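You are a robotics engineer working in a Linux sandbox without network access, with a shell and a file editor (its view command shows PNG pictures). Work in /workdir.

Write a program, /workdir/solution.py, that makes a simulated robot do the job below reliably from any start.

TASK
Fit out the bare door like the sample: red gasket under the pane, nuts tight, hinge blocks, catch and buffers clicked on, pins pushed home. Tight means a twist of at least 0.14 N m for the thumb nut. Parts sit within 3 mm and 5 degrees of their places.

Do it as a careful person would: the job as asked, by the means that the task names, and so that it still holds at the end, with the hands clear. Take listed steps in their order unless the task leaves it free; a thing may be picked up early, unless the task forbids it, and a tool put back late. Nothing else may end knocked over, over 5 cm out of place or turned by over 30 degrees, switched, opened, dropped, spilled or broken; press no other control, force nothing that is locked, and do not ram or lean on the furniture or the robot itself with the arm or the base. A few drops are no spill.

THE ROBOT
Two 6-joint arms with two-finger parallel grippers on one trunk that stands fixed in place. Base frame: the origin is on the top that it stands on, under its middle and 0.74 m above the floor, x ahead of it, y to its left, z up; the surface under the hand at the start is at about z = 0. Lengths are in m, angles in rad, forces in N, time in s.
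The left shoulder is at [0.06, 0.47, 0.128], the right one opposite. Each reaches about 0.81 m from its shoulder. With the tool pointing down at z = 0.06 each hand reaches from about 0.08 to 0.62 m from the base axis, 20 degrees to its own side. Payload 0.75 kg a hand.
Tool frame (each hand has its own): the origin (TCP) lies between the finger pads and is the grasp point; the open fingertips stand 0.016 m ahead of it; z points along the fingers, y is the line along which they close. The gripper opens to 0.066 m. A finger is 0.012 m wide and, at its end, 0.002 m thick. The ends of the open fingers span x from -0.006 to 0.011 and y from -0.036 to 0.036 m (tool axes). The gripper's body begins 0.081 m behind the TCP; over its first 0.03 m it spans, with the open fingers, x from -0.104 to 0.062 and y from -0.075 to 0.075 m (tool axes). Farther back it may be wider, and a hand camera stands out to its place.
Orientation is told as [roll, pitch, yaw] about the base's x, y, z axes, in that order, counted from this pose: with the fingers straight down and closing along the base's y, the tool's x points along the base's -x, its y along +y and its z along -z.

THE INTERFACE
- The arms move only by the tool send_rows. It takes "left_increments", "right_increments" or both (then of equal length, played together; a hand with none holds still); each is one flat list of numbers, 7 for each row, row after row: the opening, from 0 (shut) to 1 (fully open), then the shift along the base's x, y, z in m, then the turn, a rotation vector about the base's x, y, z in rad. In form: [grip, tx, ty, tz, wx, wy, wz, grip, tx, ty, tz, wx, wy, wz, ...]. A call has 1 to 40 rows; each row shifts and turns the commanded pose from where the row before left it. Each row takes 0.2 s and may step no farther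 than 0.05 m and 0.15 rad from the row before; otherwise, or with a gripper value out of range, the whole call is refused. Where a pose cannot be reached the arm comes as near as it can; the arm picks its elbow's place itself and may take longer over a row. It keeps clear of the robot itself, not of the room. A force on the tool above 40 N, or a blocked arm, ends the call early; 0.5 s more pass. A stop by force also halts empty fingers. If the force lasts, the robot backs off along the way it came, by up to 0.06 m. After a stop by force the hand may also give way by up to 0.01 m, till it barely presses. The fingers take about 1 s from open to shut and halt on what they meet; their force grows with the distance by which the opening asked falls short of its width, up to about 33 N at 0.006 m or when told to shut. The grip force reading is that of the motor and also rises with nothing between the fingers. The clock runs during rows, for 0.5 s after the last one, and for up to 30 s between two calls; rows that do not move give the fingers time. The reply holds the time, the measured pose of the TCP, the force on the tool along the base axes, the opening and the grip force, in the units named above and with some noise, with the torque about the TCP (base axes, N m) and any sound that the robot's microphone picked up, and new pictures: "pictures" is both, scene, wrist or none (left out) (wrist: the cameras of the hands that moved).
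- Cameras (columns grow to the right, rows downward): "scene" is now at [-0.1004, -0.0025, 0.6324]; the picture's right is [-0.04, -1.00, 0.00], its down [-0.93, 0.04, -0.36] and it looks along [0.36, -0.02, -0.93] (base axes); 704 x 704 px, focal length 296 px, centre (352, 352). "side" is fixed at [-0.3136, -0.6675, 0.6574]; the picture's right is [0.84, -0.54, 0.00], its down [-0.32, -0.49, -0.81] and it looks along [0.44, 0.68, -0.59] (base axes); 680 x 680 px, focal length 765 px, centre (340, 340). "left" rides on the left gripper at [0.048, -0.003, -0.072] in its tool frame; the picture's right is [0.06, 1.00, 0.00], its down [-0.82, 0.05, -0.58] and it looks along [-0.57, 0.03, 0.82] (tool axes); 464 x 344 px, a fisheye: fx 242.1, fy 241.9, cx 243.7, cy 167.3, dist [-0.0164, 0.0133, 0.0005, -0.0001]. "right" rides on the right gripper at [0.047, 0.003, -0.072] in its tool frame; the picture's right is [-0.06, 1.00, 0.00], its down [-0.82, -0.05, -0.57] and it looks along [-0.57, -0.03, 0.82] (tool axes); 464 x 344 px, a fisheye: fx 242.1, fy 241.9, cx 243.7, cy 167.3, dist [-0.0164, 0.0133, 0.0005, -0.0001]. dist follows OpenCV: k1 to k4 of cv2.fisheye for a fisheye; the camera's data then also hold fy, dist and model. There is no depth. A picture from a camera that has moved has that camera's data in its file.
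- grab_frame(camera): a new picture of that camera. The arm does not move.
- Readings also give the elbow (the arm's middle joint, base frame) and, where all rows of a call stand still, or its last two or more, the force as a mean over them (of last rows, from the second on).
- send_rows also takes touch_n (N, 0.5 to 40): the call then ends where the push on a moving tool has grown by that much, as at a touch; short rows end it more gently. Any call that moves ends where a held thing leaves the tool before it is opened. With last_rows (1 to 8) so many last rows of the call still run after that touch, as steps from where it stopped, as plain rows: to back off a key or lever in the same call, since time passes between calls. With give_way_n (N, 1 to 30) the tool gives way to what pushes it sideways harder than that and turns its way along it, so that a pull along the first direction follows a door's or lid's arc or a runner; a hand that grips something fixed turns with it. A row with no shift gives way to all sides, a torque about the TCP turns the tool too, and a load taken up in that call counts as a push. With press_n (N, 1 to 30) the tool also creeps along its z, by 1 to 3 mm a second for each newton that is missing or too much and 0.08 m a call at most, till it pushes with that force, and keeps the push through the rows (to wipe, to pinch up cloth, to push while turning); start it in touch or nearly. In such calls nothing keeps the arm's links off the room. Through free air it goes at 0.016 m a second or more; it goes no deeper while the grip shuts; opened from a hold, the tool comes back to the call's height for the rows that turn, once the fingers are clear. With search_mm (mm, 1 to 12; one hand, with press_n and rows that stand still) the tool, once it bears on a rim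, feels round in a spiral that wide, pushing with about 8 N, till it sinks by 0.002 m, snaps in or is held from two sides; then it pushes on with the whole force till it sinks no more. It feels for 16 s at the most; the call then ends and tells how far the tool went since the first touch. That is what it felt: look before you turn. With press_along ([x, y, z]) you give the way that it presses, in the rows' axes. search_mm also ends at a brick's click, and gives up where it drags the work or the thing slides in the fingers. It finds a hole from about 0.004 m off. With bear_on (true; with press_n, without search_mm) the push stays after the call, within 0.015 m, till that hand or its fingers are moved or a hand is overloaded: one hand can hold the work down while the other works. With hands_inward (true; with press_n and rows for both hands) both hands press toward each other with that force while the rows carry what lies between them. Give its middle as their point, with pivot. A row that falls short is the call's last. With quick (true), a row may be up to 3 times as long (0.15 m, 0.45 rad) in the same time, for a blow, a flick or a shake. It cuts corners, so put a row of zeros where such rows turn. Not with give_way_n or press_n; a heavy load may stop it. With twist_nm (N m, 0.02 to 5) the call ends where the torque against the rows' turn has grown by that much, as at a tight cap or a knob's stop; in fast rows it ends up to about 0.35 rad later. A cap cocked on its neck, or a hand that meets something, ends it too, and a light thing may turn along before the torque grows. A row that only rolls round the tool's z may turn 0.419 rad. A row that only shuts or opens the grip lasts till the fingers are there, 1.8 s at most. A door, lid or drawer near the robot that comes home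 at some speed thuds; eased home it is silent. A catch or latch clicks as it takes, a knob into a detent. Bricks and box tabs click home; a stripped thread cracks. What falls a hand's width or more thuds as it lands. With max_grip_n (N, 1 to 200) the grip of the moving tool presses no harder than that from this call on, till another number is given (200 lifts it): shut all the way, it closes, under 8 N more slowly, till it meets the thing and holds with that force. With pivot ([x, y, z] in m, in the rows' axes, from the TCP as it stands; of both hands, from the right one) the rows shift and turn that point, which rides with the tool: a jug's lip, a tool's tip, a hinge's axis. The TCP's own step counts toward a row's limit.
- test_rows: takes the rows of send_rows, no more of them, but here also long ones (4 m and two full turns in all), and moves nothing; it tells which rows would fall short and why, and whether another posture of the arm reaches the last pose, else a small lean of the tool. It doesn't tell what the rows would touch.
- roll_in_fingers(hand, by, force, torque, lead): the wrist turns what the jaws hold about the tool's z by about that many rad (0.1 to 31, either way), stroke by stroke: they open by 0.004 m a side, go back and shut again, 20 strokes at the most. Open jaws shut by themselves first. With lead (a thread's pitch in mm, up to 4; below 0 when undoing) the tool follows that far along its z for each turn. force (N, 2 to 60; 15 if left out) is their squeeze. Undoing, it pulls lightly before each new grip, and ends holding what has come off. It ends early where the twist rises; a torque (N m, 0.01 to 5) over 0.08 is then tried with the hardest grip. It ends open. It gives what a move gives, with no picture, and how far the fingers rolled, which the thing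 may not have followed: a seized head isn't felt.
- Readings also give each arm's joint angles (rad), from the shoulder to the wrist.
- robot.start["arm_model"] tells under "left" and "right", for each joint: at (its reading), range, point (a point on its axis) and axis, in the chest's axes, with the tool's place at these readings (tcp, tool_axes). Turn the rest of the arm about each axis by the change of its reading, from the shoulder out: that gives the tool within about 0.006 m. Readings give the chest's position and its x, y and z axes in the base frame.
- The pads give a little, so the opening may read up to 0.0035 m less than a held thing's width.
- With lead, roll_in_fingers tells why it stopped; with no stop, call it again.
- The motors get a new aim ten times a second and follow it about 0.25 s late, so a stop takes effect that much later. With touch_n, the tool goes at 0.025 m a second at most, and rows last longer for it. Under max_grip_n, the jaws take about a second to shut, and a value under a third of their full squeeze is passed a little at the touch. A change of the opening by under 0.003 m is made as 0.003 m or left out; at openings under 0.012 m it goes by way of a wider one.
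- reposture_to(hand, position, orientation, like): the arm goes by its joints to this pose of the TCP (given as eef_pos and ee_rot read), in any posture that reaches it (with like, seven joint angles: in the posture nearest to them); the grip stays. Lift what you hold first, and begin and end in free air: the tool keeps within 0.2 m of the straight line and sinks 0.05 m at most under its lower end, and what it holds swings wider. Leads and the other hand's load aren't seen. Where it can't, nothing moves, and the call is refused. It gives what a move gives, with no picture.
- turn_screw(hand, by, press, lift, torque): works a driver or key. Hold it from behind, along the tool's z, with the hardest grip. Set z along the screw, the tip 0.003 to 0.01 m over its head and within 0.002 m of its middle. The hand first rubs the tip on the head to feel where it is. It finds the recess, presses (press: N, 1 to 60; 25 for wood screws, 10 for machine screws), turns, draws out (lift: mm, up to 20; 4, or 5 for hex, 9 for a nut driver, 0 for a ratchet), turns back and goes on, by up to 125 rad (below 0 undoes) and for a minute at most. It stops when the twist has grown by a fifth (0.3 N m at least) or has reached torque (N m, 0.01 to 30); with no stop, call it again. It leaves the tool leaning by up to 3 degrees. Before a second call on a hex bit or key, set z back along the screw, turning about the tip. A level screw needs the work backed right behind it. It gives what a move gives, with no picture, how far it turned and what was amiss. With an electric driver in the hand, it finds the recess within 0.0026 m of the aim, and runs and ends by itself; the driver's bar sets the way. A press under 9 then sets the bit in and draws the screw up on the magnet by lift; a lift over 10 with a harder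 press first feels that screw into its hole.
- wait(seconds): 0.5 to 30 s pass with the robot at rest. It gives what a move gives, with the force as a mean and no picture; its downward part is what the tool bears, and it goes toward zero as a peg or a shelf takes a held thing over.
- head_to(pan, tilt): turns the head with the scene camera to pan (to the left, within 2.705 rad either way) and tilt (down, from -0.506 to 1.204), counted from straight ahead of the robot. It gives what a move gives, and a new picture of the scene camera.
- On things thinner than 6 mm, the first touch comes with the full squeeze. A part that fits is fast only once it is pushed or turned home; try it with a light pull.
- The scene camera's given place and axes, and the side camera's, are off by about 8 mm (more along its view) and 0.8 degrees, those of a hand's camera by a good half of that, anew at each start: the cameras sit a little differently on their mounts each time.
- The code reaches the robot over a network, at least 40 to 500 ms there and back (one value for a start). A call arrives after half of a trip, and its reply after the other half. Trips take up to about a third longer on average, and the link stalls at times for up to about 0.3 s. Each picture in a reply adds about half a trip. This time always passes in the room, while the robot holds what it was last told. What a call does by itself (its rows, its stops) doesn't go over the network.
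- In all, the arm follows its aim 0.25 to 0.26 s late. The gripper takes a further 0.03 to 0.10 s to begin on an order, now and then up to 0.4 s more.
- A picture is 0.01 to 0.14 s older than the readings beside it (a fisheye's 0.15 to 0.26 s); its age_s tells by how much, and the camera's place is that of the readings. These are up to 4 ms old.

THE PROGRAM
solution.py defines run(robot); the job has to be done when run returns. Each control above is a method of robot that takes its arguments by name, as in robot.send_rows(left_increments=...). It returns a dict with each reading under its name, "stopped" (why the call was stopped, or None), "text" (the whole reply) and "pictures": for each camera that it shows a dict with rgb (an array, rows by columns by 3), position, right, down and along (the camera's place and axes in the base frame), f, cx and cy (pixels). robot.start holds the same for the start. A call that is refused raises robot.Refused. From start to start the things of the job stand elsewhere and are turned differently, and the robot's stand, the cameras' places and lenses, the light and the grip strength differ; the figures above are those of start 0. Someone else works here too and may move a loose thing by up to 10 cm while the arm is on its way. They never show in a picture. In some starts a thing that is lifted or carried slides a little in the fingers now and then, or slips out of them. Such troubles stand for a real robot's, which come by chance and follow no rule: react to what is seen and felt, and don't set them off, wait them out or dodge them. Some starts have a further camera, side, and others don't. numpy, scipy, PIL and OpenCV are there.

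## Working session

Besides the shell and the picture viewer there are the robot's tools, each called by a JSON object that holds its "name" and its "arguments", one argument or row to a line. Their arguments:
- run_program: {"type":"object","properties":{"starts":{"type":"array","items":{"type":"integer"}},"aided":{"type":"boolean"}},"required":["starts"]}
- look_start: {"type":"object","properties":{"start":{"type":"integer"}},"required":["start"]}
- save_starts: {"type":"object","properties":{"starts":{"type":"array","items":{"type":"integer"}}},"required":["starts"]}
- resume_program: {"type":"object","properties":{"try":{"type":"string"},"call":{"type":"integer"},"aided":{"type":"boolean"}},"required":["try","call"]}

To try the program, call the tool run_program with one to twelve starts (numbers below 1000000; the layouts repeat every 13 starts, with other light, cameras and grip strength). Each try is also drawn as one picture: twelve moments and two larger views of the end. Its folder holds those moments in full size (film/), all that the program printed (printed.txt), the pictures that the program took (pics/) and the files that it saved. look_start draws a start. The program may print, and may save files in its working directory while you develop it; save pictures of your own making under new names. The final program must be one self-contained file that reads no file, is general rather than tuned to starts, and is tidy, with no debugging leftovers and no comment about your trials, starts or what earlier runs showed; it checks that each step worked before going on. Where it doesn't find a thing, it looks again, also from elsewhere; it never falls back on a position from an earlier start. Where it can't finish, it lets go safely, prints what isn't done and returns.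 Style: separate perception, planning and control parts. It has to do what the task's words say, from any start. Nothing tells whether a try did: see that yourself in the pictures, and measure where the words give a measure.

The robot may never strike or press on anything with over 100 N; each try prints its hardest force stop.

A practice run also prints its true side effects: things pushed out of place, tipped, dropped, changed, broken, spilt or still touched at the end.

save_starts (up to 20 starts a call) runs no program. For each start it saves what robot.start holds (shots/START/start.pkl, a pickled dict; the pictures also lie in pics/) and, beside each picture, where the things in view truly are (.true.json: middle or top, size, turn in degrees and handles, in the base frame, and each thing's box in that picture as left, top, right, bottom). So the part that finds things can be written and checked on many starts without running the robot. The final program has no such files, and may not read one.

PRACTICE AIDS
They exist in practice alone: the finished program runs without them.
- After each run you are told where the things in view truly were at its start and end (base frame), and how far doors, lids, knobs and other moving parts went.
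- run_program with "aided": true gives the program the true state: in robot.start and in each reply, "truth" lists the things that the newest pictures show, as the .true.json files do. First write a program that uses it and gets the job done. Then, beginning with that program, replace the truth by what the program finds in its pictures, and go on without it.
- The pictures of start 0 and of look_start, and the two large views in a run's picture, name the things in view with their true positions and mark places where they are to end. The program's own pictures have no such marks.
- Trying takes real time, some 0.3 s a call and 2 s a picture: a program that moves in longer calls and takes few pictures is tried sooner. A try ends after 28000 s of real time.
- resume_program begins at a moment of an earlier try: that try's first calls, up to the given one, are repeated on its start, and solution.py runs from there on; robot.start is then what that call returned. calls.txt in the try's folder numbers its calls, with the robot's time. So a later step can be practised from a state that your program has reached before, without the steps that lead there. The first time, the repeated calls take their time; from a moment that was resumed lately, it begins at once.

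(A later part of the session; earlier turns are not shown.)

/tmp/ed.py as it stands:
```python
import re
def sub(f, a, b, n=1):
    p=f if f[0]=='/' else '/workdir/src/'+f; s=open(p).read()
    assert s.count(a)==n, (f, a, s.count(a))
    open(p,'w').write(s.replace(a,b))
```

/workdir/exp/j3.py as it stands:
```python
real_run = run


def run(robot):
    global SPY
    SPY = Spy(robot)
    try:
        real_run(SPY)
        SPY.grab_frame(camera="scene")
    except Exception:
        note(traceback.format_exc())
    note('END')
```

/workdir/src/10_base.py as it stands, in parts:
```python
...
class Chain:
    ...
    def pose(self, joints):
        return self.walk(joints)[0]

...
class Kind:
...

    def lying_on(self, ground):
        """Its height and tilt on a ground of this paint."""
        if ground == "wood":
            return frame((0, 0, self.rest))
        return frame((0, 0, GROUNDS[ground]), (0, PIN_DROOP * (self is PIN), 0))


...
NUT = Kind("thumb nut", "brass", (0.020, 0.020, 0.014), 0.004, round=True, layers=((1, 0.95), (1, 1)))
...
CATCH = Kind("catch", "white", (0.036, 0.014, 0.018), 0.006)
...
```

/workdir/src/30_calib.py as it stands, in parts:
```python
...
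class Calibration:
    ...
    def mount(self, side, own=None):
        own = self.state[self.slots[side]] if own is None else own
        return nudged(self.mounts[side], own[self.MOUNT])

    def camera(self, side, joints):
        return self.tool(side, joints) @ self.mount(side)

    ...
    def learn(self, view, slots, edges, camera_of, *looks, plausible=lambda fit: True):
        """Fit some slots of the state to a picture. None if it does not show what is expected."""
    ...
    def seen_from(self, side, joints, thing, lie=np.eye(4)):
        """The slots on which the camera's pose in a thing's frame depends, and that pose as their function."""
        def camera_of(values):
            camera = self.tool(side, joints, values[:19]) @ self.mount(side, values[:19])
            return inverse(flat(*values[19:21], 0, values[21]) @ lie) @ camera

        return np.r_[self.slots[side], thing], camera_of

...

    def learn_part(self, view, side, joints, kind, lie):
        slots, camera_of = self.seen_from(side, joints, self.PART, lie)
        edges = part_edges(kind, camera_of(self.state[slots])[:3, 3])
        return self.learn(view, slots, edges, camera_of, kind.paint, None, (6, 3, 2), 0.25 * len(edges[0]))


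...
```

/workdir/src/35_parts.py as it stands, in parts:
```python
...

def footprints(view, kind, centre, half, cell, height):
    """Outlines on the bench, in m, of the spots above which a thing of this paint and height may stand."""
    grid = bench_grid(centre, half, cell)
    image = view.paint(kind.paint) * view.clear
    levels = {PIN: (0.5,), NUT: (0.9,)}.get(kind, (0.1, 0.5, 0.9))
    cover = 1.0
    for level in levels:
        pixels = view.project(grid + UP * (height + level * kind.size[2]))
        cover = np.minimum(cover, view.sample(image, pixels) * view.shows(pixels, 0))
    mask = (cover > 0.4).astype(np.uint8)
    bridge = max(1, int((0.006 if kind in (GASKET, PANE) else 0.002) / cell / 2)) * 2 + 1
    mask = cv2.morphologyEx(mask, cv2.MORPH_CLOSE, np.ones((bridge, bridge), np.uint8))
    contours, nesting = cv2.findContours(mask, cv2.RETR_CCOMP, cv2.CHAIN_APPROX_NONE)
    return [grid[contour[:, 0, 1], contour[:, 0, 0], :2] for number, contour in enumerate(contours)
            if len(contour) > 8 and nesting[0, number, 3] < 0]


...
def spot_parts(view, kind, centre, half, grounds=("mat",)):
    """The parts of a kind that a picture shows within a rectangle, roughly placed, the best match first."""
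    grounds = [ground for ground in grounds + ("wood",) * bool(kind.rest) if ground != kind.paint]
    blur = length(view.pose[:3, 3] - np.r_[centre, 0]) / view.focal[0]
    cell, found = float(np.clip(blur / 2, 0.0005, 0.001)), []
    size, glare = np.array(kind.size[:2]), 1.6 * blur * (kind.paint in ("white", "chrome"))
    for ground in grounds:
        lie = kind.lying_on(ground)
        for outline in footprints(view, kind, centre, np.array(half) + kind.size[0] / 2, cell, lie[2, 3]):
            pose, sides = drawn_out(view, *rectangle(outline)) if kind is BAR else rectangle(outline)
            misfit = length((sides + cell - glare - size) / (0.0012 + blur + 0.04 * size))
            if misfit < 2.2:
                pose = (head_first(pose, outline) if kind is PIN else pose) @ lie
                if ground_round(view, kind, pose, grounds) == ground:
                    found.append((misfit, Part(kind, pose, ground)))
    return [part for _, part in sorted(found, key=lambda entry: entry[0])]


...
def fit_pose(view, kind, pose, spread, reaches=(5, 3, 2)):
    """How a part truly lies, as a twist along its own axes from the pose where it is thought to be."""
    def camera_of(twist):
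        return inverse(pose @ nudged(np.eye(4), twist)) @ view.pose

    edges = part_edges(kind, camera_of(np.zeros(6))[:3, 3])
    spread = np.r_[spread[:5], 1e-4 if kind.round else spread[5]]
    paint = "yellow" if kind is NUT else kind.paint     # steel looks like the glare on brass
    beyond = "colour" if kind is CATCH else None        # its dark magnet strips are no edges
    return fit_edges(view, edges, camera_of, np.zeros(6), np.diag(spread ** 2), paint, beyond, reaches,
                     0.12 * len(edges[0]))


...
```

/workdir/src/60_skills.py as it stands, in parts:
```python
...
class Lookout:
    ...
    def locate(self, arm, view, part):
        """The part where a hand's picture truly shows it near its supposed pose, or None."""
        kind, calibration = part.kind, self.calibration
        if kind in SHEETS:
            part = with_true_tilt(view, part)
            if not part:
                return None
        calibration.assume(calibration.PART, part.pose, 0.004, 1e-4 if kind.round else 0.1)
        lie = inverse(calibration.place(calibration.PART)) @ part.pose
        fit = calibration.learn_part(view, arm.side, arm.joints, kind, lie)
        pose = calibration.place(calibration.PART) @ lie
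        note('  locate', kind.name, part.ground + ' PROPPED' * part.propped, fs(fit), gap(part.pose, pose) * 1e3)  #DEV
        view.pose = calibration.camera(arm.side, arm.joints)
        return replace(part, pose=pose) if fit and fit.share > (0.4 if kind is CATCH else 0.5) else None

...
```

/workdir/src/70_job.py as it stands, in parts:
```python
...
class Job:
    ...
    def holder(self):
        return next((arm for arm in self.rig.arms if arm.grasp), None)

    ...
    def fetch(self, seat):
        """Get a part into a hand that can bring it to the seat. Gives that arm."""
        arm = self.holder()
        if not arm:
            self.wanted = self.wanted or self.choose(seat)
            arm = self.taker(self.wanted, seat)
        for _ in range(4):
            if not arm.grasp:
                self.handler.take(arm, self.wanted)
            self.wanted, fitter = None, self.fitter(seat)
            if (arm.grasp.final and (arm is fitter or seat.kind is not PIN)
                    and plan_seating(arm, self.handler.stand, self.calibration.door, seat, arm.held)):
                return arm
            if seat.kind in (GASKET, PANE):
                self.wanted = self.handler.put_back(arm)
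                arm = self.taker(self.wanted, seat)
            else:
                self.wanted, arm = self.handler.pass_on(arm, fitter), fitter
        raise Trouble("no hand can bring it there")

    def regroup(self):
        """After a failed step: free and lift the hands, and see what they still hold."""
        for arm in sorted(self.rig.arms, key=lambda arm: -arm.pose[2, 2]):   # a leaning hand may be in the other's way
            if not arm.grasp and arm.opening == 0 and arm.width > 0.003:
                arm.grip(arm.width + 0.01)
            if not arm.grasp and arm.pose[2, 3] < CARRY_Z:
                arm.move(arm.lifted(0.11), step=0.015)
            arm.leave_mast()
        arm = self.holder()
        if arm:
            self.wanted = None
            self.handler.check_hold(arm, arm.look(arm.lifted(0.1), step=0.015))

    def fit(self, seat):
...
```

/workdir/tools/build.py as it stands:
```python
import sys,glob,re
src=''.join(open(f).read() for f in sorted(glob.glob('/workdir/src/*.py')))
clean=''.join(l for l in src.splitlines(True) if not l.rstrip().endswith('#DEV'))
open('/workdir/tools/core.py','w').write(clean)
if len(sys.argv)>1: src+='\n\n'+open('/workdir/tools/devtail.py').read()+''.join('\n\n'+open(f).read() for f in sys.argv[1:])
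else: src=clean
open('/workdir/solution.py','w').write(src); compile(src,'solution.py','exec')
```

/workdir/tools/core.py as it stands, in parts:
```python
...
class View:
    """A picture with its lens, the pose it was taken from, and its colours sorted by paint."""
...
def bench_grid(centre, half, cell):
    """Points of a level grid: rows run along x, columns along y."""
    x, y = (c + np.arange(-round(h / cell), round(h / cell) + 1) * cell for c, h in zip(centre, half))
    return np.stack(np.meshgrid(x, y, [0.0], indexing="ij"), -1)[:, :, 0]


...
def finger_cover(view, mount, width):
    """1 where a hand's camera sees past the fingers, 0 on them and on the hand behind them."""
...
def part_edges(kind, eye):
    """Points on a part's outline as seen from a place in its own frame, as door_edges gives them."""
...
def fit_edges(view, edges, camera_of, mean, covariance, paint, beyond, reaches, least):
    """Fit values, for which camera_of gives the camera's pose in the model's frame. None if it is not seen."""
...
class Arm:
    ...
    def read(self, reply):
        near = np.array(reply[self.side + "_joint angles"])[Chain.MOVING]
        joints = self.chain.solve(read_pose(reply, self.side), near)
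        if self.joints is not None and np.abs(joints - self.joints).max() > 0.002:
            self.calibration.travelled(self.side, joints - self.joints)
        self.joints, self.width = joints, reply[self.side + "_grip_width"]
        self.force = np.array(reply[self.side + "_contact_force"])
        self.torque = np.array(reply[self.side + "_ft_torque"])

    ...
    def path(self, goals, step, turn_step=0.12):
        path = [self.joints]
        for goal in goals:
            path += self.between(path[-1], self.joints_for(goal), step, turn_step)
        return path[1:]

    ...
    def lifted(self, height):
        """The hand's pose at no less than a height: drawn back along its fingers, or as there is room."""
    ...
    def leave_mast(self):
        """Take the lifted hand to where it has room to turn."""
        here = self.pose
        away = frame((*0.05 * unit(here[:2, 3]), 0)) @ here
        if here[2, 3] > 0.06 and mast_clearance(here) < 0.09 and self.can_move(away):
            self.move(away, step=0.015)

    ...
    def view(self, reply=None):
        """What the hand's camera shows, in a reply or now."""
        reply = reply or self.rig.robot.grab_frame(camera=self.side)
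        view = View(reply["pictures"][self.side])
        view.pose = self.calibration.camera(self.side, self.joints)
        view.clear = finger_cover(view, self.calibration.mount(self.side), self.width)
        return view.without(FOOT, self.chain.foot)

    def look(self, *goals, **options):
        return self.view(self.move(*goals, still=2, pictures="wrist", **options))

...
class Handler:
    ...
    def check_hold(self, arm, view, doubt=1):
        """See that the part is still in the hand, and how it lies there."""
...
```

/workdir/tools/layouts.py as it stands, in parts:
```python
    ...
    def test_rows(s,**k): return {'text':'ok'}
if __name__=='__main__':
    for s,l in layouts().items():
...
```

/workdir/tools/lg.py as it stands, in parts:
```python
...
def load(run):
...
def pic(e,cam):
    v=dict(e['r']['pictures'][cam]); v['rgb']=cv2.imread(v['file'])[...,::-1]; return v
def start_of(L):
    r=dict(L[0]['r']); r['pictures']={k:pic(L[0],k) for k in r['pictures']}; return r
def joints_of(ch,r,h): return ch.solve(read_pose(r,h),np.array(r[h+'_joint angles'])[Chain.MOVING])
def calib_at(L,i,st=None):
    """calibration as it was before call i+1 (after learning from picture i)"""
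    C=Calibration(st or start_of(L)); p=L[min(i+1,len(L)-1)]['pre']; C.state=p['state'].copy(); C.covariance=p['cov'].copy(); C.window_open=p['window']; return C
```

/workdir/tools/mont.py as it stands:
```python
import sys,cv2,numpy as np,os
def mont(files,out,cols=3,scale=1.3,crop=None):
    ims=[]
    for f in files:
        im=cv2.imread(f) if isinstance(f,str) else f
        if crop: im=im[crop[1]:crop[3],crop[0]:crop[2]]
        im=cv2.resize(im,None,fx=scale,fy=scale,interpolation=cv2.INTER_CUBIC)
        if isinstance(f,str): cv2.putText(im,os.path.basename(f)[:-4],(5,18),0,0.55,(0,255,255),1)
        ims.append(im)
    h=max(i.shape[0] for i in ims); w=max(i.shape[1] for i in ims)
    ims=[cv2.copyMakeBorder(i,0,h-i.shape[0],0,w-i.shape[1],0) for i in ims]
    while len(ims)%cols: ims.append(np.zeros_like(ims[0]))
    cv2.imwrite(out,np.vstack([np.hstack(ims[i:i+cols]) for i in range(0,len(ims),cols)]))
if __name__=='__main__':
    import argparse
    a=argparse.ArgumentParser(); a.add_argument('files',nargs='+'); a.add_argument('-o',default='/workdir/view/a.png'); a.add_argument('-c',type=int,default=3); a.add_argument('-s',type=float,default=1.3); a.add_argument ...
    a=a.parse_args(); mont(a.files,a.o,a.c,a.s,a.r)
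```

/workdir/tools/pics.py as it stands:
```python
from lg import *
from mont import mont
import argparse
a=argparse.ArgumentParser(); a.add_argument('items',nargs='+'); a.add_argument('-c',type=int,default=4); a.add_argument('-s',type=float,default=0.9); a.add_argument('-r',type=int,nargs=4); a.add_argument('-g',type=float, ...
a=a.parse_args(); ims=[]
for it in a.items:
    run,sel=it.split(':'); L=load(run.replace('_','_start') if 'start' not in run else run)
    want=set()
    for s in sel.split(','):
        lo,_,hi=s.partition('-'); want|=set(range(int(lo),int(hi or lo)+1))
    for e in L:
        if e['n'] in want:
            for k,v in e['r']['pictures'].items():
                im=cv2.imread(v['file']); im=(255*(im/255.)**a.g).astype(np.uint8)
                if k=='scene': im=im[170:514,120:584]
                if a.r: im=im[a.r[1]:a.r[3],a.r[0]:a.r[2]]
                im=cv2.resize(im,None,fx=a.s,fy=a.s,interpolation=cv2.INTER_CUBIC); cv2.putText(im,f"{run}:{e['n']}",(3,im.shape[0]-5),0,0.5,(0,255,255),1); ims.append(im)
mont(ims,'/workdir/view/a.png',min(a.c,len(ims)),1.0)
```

View /workdir/view/a.png

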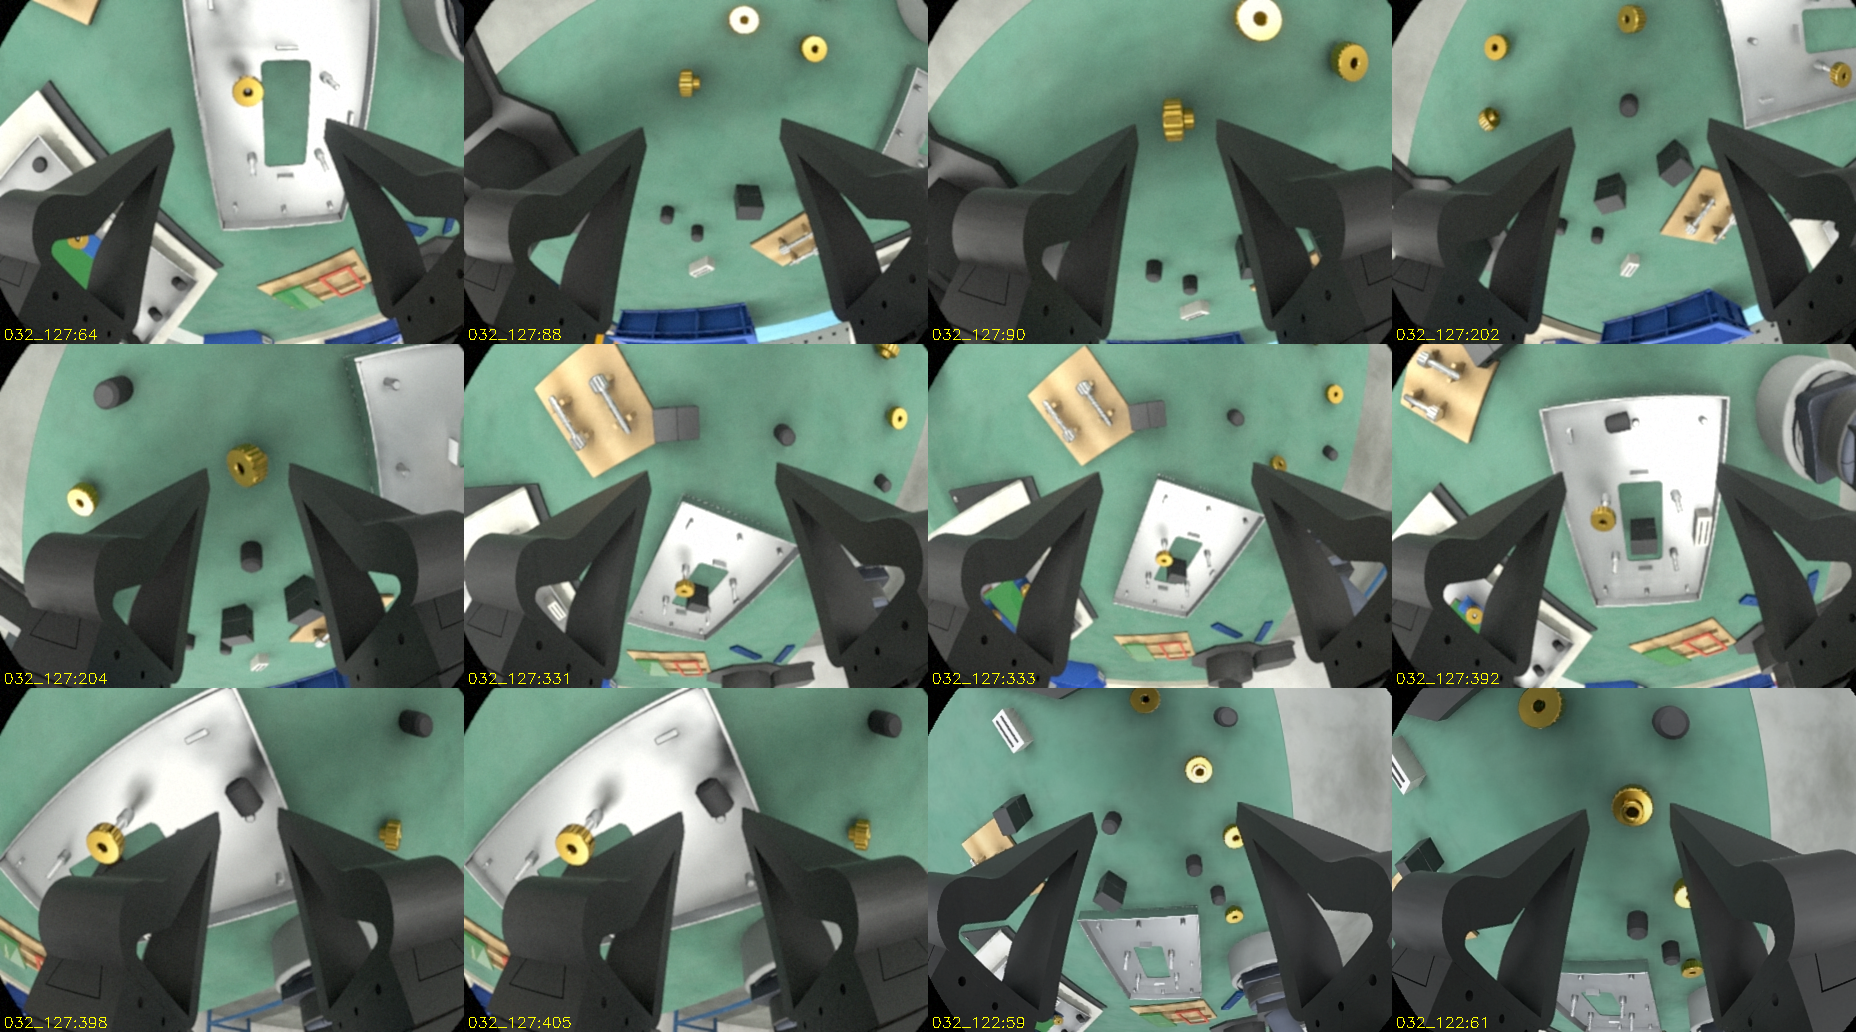

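```bash
cd /workdir && awk -F'[][ ]' '$2>=232 && $2<=330' runs/028_start122/notes.txt | grep -v "dip\|door ok\|centre" | cut -c1-190 | head -50; tail -5 runs/028_start122/printed.txt; ./py tools/pics.py 028_122:237,239,244 -s 1.0 -c 3
```

```text
[232 432s]     descend -0.8 F [ 0.5  2.0 -1.8]
[233 433s]   pinch w 18.6
[233 433s]   gripped w 18.6 miss [  0.8  -0.1   0.4 -16.3  12.8  -1.2] F [ 0.5  3.8  0.6]
[234 435s]   > send_rows STOP:stopped in row 5 (right hand): the held thing left the tool; the commanded pose is now the measured one stopped in row 5 (right hand): the held thing left the t
[234 435s] TROUBLE the right hand was stopped: stopped in row 5 (right hand): the held thing left the tool; the commanded pose is now the measured one
[235 436s]   held | NONE  | NONE  w 0.0
[235 436s] TROUBLE the thumb nut has left the hand
[235 436s] TAKE right thumb nut [  29.4 -117.1    0.0]
[237 438s]   locate thumb nut mat sur 0 share 1.00 9/9 5/5 9/9 8/8 8/8 8/8 [-0.4  0.5  0.0  0.0  0.0  0.0]
[243 438s]   grasp turn 330 lean 0.0 at 0 0 crowd 0.00 5
[244 444s]   locate thumb nut mat sur 0 share 1.00 4/4 6/6 8/8 10/10 8/8 8/8 [ 0.3 -0.1  0.0  0.0  0.0  0.0]
[246 447s]     descend -0.8 F [ 0.0 -1.0  1.5]
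[247 448s]   pinch w 18.7
[247 448s]   gripped w 18.7 miss [ -0.7  -0.8   0.9 -11.7  -2.8   1.2] F [ 0.6  1.2  4.7]
[248 450s]   held | sur 0 share 0.73 [ 0.4 -0.1 -0.1  0.2 -0.1 -0.0] | sur 0 share 0.73 [ 1.6 -0.2 -1.7  0.2 -0.1 -0.0] w 18.7
[249 450s] PLACE right thumb nut at (36, -31) mm on the door
[251 453s]   held | sur 0 share 0.95 [ 0.1  0.0  0.1 -0.2  0.3  0.0] | sur 0 share 0.95 [-0.1  0.0  0.4 -0.2  0.1 -0.0] w 18.7
[252 455s]   held | sur 0 share 1.00 [ 0.1 -0.1  0.0  0.3  0.1  0.0] | sur 0 share 1.05 [-0.0 -0.1  0.3  0.2 -0.1  0.0] w 18.7
[254 455s]   stroke -2.85 2.85
[256 459s]   axis error [ 3.0 -4.0 -0.1] sway [   -2.6    -1.1    14.0     5.2   -11.2 -2628.0]
[257 460s]   held | NONE  | NONE  w 18.7
[261 465s]   enter [ 0.0  0.0] at [ 0.4  0.3  8.1] tilt [10.6 -5.2 -1.9] F [ 0.2 -4.6  0.1]
[263 467s]    rests [ 1.2  0.0  7.4] lean [ -8.4 -26.2] roll -2.86 F [ 0.6 -8.0  3.5] Tz 0.090 w 18.6
[264 475s]    turned [ 0.6  0.2  6.2] lean [-11.8 -32.3] roll 2.84 F [ 0.5 -2.6  2.9] Tz 0.030 w 18.6
[274 489s]    regripped [ 0.3 -0.2  4.8] lean [-10.2   4.7] roll -2.83 F [-0.8 -3.2  0.2] Tz -0.010 w 18.6
[275 498s]    turned [-0.0  0.0  4.6] lean [-13.6   5.8] roll 2.83 F [ 0.8  0.5  4.1] Tz 0.080 w 18.6
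[284 511s]    regripped [ 1.2 -0.9  7.1] lean [-17.7   1.4] roll -2.83 F [-0.8  1.0 -0.9] Tz -0.070 w 18.8
[285 522s]    turned [ 2.0 -2.2  7.0] lean [-16.6   5.1] roll 2.84 F [-0.8  2.9  0.2] Tz 0.070 w 18.7
[292 533s]    regripped [-0.1 -0.2  7.2] lean [-21.2   7.8] roll -2.83 F [-0.5  2.7  0.2] Tz 0.060 w 18.9
[293 540s]    turned [ 0.3  0.1  7.3] lean [-18.4  10.9] roll 2.84 F [ 0.4  5.0  0.2] Tz 0.090 w 18.8
[301 551s]    regripped [ 1.9 -0.5  8.6] lean [-24.8  -1.8] roll -2.84 F [-0.7  0.6  0.7] Tz -0.020 w 18.9
[302 564s]    turned [ 2.3 -0.7  8.9] lean [-27.1   0.6] roll 2.84 F [-0.6  1.9 -0.2] Tz 0.080 w 19.0
[307 572s]    regripped [-0.2 -0.5  3.6] lean [-26.1   2.6] roll -2.84 F [-0.9 -2.6  2.5] Tz -0.010 w 18.9
[308 580s]    turned [-0.2 -0.9  3.2] lean [-30.8  -1.1] roll 2.83 F [ 0.3 -0.7  3.4] Tz 0.060 w 18.8
[315 592s]    regripped [-0.1 -0.1  6.8] lean [-29.2   3.0] roll -2.84 F [-0.4  1.4 -0.2] Tz 0.040 w 18.6
[316 601s]   > send_rows STOP:stopped in row 21 (right hand): the torque grew by the amount asked; the commanded pose is now the measured one stopped in row 21 (right hand): the torque grew 
[316 601s]    stopped [ 2.3  0.4  7.3] lean [-29.8  -6.6] roll 1.09 F [ 0.2  2.4  2.3] Tz -0.140 w 18.6
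[323 609s]    felt [ 11  14  17  18  19  20  21] twist 0.200 drag 0.070 w 18.6
[327 614s]   nut height sur 1 share 1.00 8/8 8/8 7/7 8/8 6/6 10/10 [-0.0 -0.1 -1.7  0.3 -0.1  0.0]
[327 614s]   SEATED turns 6.10 twists [ 200.0]
[327 614s] TAKE right thumb nut [  43.1 -337.2    0.0]
The thumb nut at (36, -31) mm on the door: the right hand was stopped: stopped in row 5 (right hand): the held thing left the tool; the commanded pose is now the measured one.
The thumb nut at (36, -31) mm on the door: the thumb nut has left the hand.
The door is fitted out.
```

View /workdir/view/a.png

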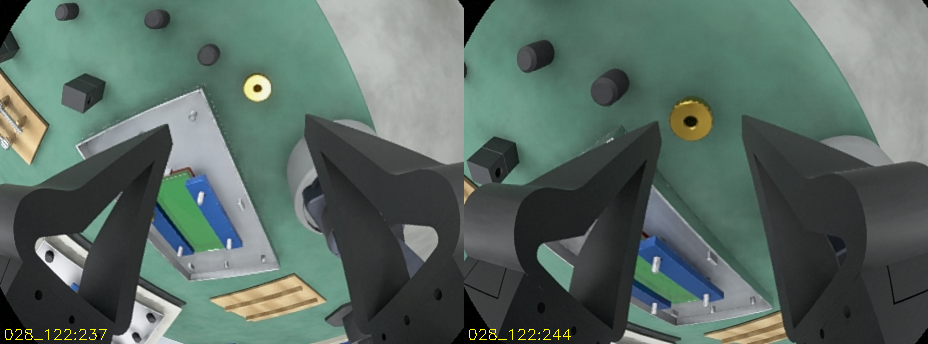

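```bash
cd /workdir && cat > /tmp/e3.py <<'EOF'
exec(open('/tmp/ed.py').read())
sub('10_base.py', '''    def lying_on(self, ground):''', '''    def paint_on(self, ground):
        """The paint by which it is told from a ground; steel looks like the glare on brass."""
        return "yellow" if self is NUT and ground == "steel" else self.paint

    def lying_on(self, ground):''')
sub('35_parts.py', '''def footprints(view, kind, centre, half, cell, height):
    """Outlines on the bench, in m, of the spots above which a thing of this paint and height may stand."""
    grid = bench_grid(centre, half, cell)
    image = view.paint(kind.paint) * view.clear
''', '''def footprints(view, kind, centre, half, cell, height, ground="mat"):
    """Outlines on the bench, in m, of the spots above which a thing of this paint and height may stand."""
    grid = bench_grid(centre, half, cell)
    image = view.paint(kind.paint_on(ground)) * view.clear
''')
sub('35_parts.py', '''kind.size[0] / 2, cell, lie[2, 3]):''', '''kind.size[0] / 2, cell, lie[2, 3], ground):''')
sub('35_parts.py', '''    paint = "yellow" if kind is NUT else kind.paint     # steel looks like the glare on brass
    beyond = "colour" if kind is CATCH else None        # its dark magnet strips are no edges
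    return fit_edges(view, edges, camera_of, np.zeros(6), np.diag(spread ** 2), paint, beyond, reaches,
                     0.12 * len(edges[0]))
''', '''    beyond = "colour" if kind is CATCH else None    # its dark magnet strips are no edges
    return fit_edges(view, edges, camera_of, np.zeros(6), np.diag(spread ** 2), kind.paint_on("steel"), beyond,
                     reaches, 0.12 * len(edges[0]))
''')
sub('30_calib.py', '''    def learn_part(self, view, side, joints, kind, lie):
        slots, camera_of = self.seen_from(side, joints, self.PART, lie)
        edges = part_edges(kind, camera_of(self.state[slots])[:3, 3])
        return self.learn(view, slots, edges, camera_of, kind.paint, None, (6, 3, 2), 0.25 * len(edges[0]))
''', '''    def learn_part(self, view, side, joints, part, lie):
        slots, camera_of = self.seen_from(side, joints, self.PART, lie)
        edges, paint = part_edges(part.kind, camera_of(self.state[slots])[:3, 3]), part.kind.paint_on(part.ground)
        return self.learn(view, slots, edges, camera_of, paint, None, (6, 3, 2), 0.25 * len(edges[0]))
''')
sub('60_skills.py', '''arm.side, arm.joints, kind, lie)''', '''arm.side, arm.joints, part, lie)''')
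EOF
python3 /tmp/e3.py && python3 tools/build.py && cat > /tmp/sp.py <<'EOF'
import sys; sys.path.insert(0,'/workdir/tools')
from lg import *
def view_at(run,i,h):
    L=load(run.replace('_','_start')); st=start_of(L); e=L[i]; C=calib_at(L,i,st); j=joints_of(C.chains[h],e['r'],h)
    v=View(pic(e,h)); v.pose=C.camera(h,j); v.clear=finger_cover(v,C.mount(h),e['r'][h+'_grip_width'])
    return L,C,j,v
if __name__=='__main__':
  for run,i,h,near in (('032_122',123,'right',(0.15,-0.015)),('032_122',125,'right',(0.15,-0.015)),('032_127',64,'right',(0.2,0)),('032_132',73,'right',(0.18,-0.06)),('032_132',75,'right',(0.18,-0.06))):
    try: L,C,j,v=view_at(run,i,h)
    except Exception as ex: print(run,i,repr(ex)); continue
    for p in spot_parts(v,NUT,np.array(near),(0.12,0.12),("mat","steel","green")):
        print(run,i,p.ground,p.pose[:3,3]*1e3)
    print([ (t['name'],t.get('middle')) for t in L[i]['r'].get('truth',[]) if 'nut' in t['name']] if isinstance(L[i]['r'].get('truth'),list) else L[i]['r'].get('truth'))
EOF
./py /tmp/sp.py 2>&1 | cut -c1-600
```

```text
032_122 123 KeyError('right')
032_122 125 KeyError('right_ee_rot')
[('thumb nut', None), ('thumb nut', None), ('thumb nut', None), ('thumb nut', None)]
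032_132 73 KeyError('right')
032_132 75 KeyError('right')
```

```bash
cd /workdir && for r in 122 132; do grep "TEST DROP\|locate\|TROUBLE\|RESULT\|TAKE" runs/032_start$r/notes.txt | cut -c1-150 | sed -n 1,34p; echo; done
```

```text
[42 92s] TAKE right thumb nut [  44.4 -281.3    0.0]
[44 100s]   locate thumb nut mat sur 0 share 1.00 8/8 8/8 1/1 7/7 8/8 10/10 8/8 [-0.0 -0.0  0.0  0.0  0.0  0.0]
[46 103s]   locate thumb nut mat sur 0 share 1.00 8/8 4/4 8/8 6/6 10/10 8/8 [-0.6 -0.3  0.0  0.0  0.0 -0.0]
[56 116s] TROUBLE the right hand was stopped: stopped in row 6 (right hand): the held thing left the tool; the commanded pose is now the measured one
[57 118s] TROUBLE the thumb nut has left the hand
[57 118s] TAKE right thumb nut [  46.0 -284.5    0.0]
[59 119s]   locate thumb nut mat sur 0 share 1.00 9/9 1/1 5/5 9/9 8/8 8/8 8/8 [ 0.1  0.4  0.0  0.0  0.0  0.0]
[61 122s]   locate thumb nut mat sur 0 share 1.00 5/5 7/7 6/6 10/10 8/8 8/8 [-1.6 -0.5  0.0  0.0  0.0  0.0]
[73 139s] TEST DROP seat thumb nut at [182.4 -65.9  60.0]
[75 142s] TROUBLE test drop
[75 142s] RESULT FAILED seat thumb nut at (36, 31) mm on the door the thumb nut at (36, 31) mm on the door could not be fitted
[82 152s] TAKE right thumb nut [  10.0 -213.5    0.0]
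[84 155s]   locate thumb nut mat sur 0 share 1.00 9/9 2/2 3/3 9/9 8/8 8/8 8/8 [-0.6 -0.2  0.0  0.0  0.0  0.0]
[86 157s]   locate thumb nut mat sur 0 share 1.00 8/8 3/3 7/7 8/8 10/10 8/8 [-0.2 -0.1  0.0  0.0  0.0 -0.0]
[91 163s] TEST DROP lift thumb nut at [  10.5 -214.5   86.9]
[93 165s] TROUBLE test drop
[94 167s] TROUBLE the thumb nut has left the hand
[94 167s] TAKE right thumb nut [  10.0 -211.8    0.0]
[96 168s]   locate thumb nut mat sur 0 share 1.00 6/6 1/1 9/9 8/8 8/8 8/8 8/8 [-0.2 -0.2  0.0  0.0  0.0  0.0]
[98 171s]   locate thumb nut mat sur 0 share 1.00 6/6 7/7 6/6 10/10 8/8 8/8 [-0.1  0.5  0.0  0.0  0.0  0.0]
[121 207s] RESULT ok lift thumb nut at (36, -31) mm on the door
[124 212s] TAKE right thumb nut [  42.3 -336.5    0.0]
[148 225s]   locate thumb nut mat sur 0 share 1.00 8/8 9/9 8/8 8/8 8/8 8/8 8/8 9/9 [-0.2 -0.1  0.0  0.0  0.0 -0.0]
[181 232s]   locate thumb nut mat sur 0 share 1.00 8/8 8/8 9/9 9/9 8/8 8/8 8/8 8/8 [-0.8  0.4  0.0  0.0  0.0  0.0]
[193 246s] TEST DROP way thumb nut at [ 125.8 -143.7   81.8]
[195 248s] TROUBLE test drop
[197 250s] TROUBLE the thumb nut has left the hand
[197 250s] TAKE right thumb nut [ 124.7 -141.9    2.0]
[200 252s]   locate thumb nut steel NONE [ 0.0  0.0  0.0  0.0  0.0  0.0]
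[202 254s] TROUBLE the thumb nut is not where it was seen
[202 254s] RESULT FAILED way thumb nut at (-36, 31) mm on the door the thumb nut at (-36, 31) mm on the door could not be fitted
[204 258s] TAKE right hinge block [ 185.1 -302.9    0.0]
[206 265s]   locate hinge block mat sur 1 share 0.92 68/81 23/25 47/47 34/34 24/25 [-0.6 -0.6  0.0  0.0  0.0 15.5]
[208 267s]   locate hinge block mat sur 1 share 0.97 76/81 25/25 47/47 33/34 24/25 [-0.1  0.6  0.0  0.0  0.0 -4.2]

[42 111s] TAKE right thumb nut [  64.7 -219.9    0.0]
[44 120s]   locate thumb nut mat sur 0 share 1.00 9/9 4/4 4/4 9/9 8/8 8/8 8/8 [ 0.1 -0.3  0.0  0.0  0.0 -0.0]
[46 124s]   locate thumb nut mat sur 0 share 1.00 9/9 2/2 9/9 8/8 8/8 8/8 [-0.2 -0.5  0.0  0.0  0.0 -0.0]
[54 141s] TEST DROP seat thumb nut at [223.6  -9.1  58.9]
[56 144s] TROUBLE test drop
[57 146s] TROUBLE the thumb nut has left the hand
[57 146s] TAKE right thumb nut [222.9  -6.5   2.0]
[59 149s]   locate thumb nut steel PROPPED NONE [ 0.0  0.0  0.0  0.0  0.0 -0.0]
[59 149s]   locate thumb nut steel NONE [ 0.0  0.0  0.0  0.0  0.0  0.0]
[61 152s]   locate thumb nut steel PROPPED NONE [ 0.0  0.0  0.0  0.0  0.0 -0.0]
[61 152s] TROUBLE the thumb nut is not where it was seen
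[61 152s] RESULT FAILED seat thumb nut at (36, 31) mm on the door the thumb nut at (36, 31) mm on the door could not be fitted
[63 159s] TAKE right thumb nut [   8.0 -247.5    0.0]
[65 169s]   locate thumb nut mat sur 0 share 1.00 8/8 7/7 9/9 8/8 8/8 8/8 [ 0.0 -0.0  0.0  0.0  0.0 -0.0]
[67 172s]   locate thumb nut mat sur 0 share 1.00 8/8 5/5 8/8 6/6 10/10 8/8 [-0.3  0.1  0.0  0.0  0.0 -0.0]
[78 190s] TEST DROP lift thumb nut at [   8.2 -245.6   89.0]
[80 194s] TROUBLE test drop
[81 195s] TROUBLE the thumb nut has left the hand
[81 195s] TAKE right thumb nut [   8.2 -245.3    0.0]
[83 198s]   locate thumb nut mat sur 0 share 1.00 8/8 8/8 8/8 8/8 8/8 8/8 [-0.1 -0.1  0.0  0.0  0.0  0.0]
[85 201s]   locate thumb nut mat sur 0 share 1.00 8/8 5/5 8/8 6/6 10/10 8/8 [-0.6 -0.1  0.0  0.0  0.0 -0.0]
[105 246s] RESULT ok lift thumb nut at (36, -31) mm on the door
[105 246s] TAKE right thumb nut [  35.5 -165.0    0.0]
[107 250s]   locate thumb nut mat sur 0 share 1.00 7/7 1/1 7/7 8/8 8/8 10/10 8/8 [-0.3 -0.2  0.0  0.0  0.0  0.0]
[109 253s]   locate thumb nut mat sur 0 share 1.00 8/8 5/5 8/8 8/8 10/10 6/6 [-0.1 -0.2  0.0  0.0  0.0 -0.0]
[116 265s] TEST DROP way thumb nut at [149.5 -14.6  81.5]
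[118 268s] TROUBLE test drop
[121 272s] TROUBLE the thumb nut has left the hand
[121 272s] TAKE right thumb nut [199.2 -16.6   2.0]
[123 275s]   locate thumb nut steel NONE [ 0.0  0.0  0.0  0.0  0.0  0.0]
[125 278s] TROUBLE the thumb nut is not where it was seen
[125 278s] RESULT FAILED way thumb nut at (-36, 31) mm on the door the thumb nut at (-36, 31) mm on the door could not be fitted
[127 284s] TAKE right hinge block [ 206.7 -171.1    0.0]
[129 292s]   locate hinge block mat sur 2 share 0.94 74/81 25/25 47/47 33/34 21/25 [-0.6 -0.3  0.0  0.0  0.0  9.4]
```

```bash
cd /workdir && python3 - <<'EOF'
exec(open('/tmp/ed.py').read())
sub('70_job.py','''            arm.leave_mast()
        arm = self.holder()
        if arm:
            self.wanted = None
            self.handler.check_hold(arm, arm.look(arm.lifted(0.1), step=0.015))
''','''        arm = self.holder()
        if arm:
            self.wanted = None
            self.handler.check_hold(arm, arm.look(arm.lifted(0.1), step=0.015))
        for arm in self.rig.arms:
            arm.leave_mast()
''')
EOF
./py tools/pics.py 032_122:200,202 032_132:59,61,123,125 -s 1.0 -c 3; cat > /tmp/sp2.py <<'EOF'
import sys; sys.path.insert(0,'/tmp')
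from sp import *
for run,i,h,near in (('032_122',200,'right',(0.125,-0.14)),('032_122',202,'right',(0.125,-0.14)),('032_132',59,'right',(0.22,-0.01)),('032_132',61,'right',(0.22,-0.01)),('032_132',123,'right',(0.2,-0.02)),('032_132',125,'right',(0.2,-0.02))):
    L,C,j,v=view_at(run,i,h)
    print(run,i,[(p.ground,p.pose[:3,3]*1e3) for p in spot_parts(v,NUT,np.array(near),(0.12,0.12),("mat","steel","green"))])
    print('   ',[t for t in L[i]['r'].get('truth',[]) if 'nut' in t['name']][:1])
EOF
./py /tmp/sp2.py | cut -c1-400
```

```text
032_122 200 [('steel', array([ 126.2, -115.8,    2.0]))]
    [{'name': 'thumb nut', 'centre': [0.027, -0.113, 0.007], 'size': [0.02, 0.02, 0.014], 'yaw': -99.0, 'tilt': 0, 'foot_top_z': [0.0, 0.014]}]
032_122 202 [('steel', array([ 126.2, -116.2,    2.0]))]
    [{'name': 'thumb nut', 'centre': [0.027, -0.113, 0.007], 'size': [0.02, 0.02, 0.014], 'yaw': -99.0, 'tilt': 0, 'foot_top_z': [0.0, 0.014]}]
032_132 59 [('steel', array([219.7,  -1.4,   2.0]))]
    [{'name': 'thumb nut', 'centre': [0.03, -0.164, 0.007], 'size': [0.02, 0.02, 0.014], 'yaw': -88.0, 'tilt': 0, 'foot_top_z': [0.0, 0.014]}]
032_132 61 [('steel', array([218.2,  -3.8,   2.0]))]
    [{'name': 'thumb nut', 'centre': [0.03, -0.164, 0.007], 'size': [0.02, 0.02, 0.014], 'yaw': -88.0, 'tilt': 0, 'foot_top_z': [0.0, 0.014]}]
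032_132 123 [('steel', array([149.7, -12.9,   2.0])), ('steel', array([222.8, -11.5,   2.0]))]
    [{'name': 'thumb nut', 'centre': [0.143, -0.01, 0.009], 'size': [0.02, 0.02, 0.014], 'yaw': -94.0, 'tilt': 0, 'foot_top_z': [0.002, 0.016]}]
032_132 125 [('steel', array([149.5, -13.4,   2.0])), ('steel', array([222.0, -10.2,   2.0])), ('steel', array([165.4, -33.8,   2.0]))]
    [{'name': 'thumb nut', 'centre': [0.143, -0.01, 0.009], 'size': [0.02, 0.02, 0.014], 'yaw': -94.0, 'tilt': 0, 'foot_top_z': [0.002, 0.016]}]
```

View /workdir/view/a.png

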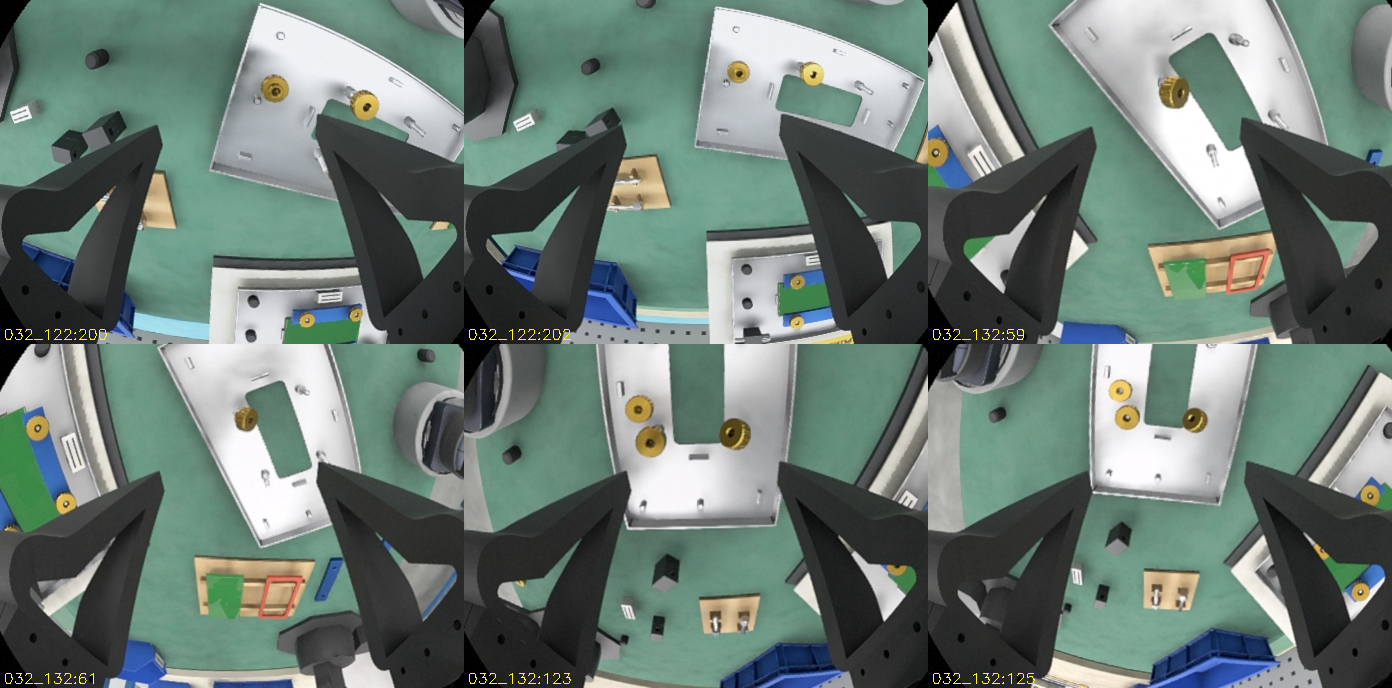

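```bash
cd /workdir && python3 tools/build.py && python3 tools/build.py exp/j3.py && cp -r src old/src_033
```

```text
(no output)
```

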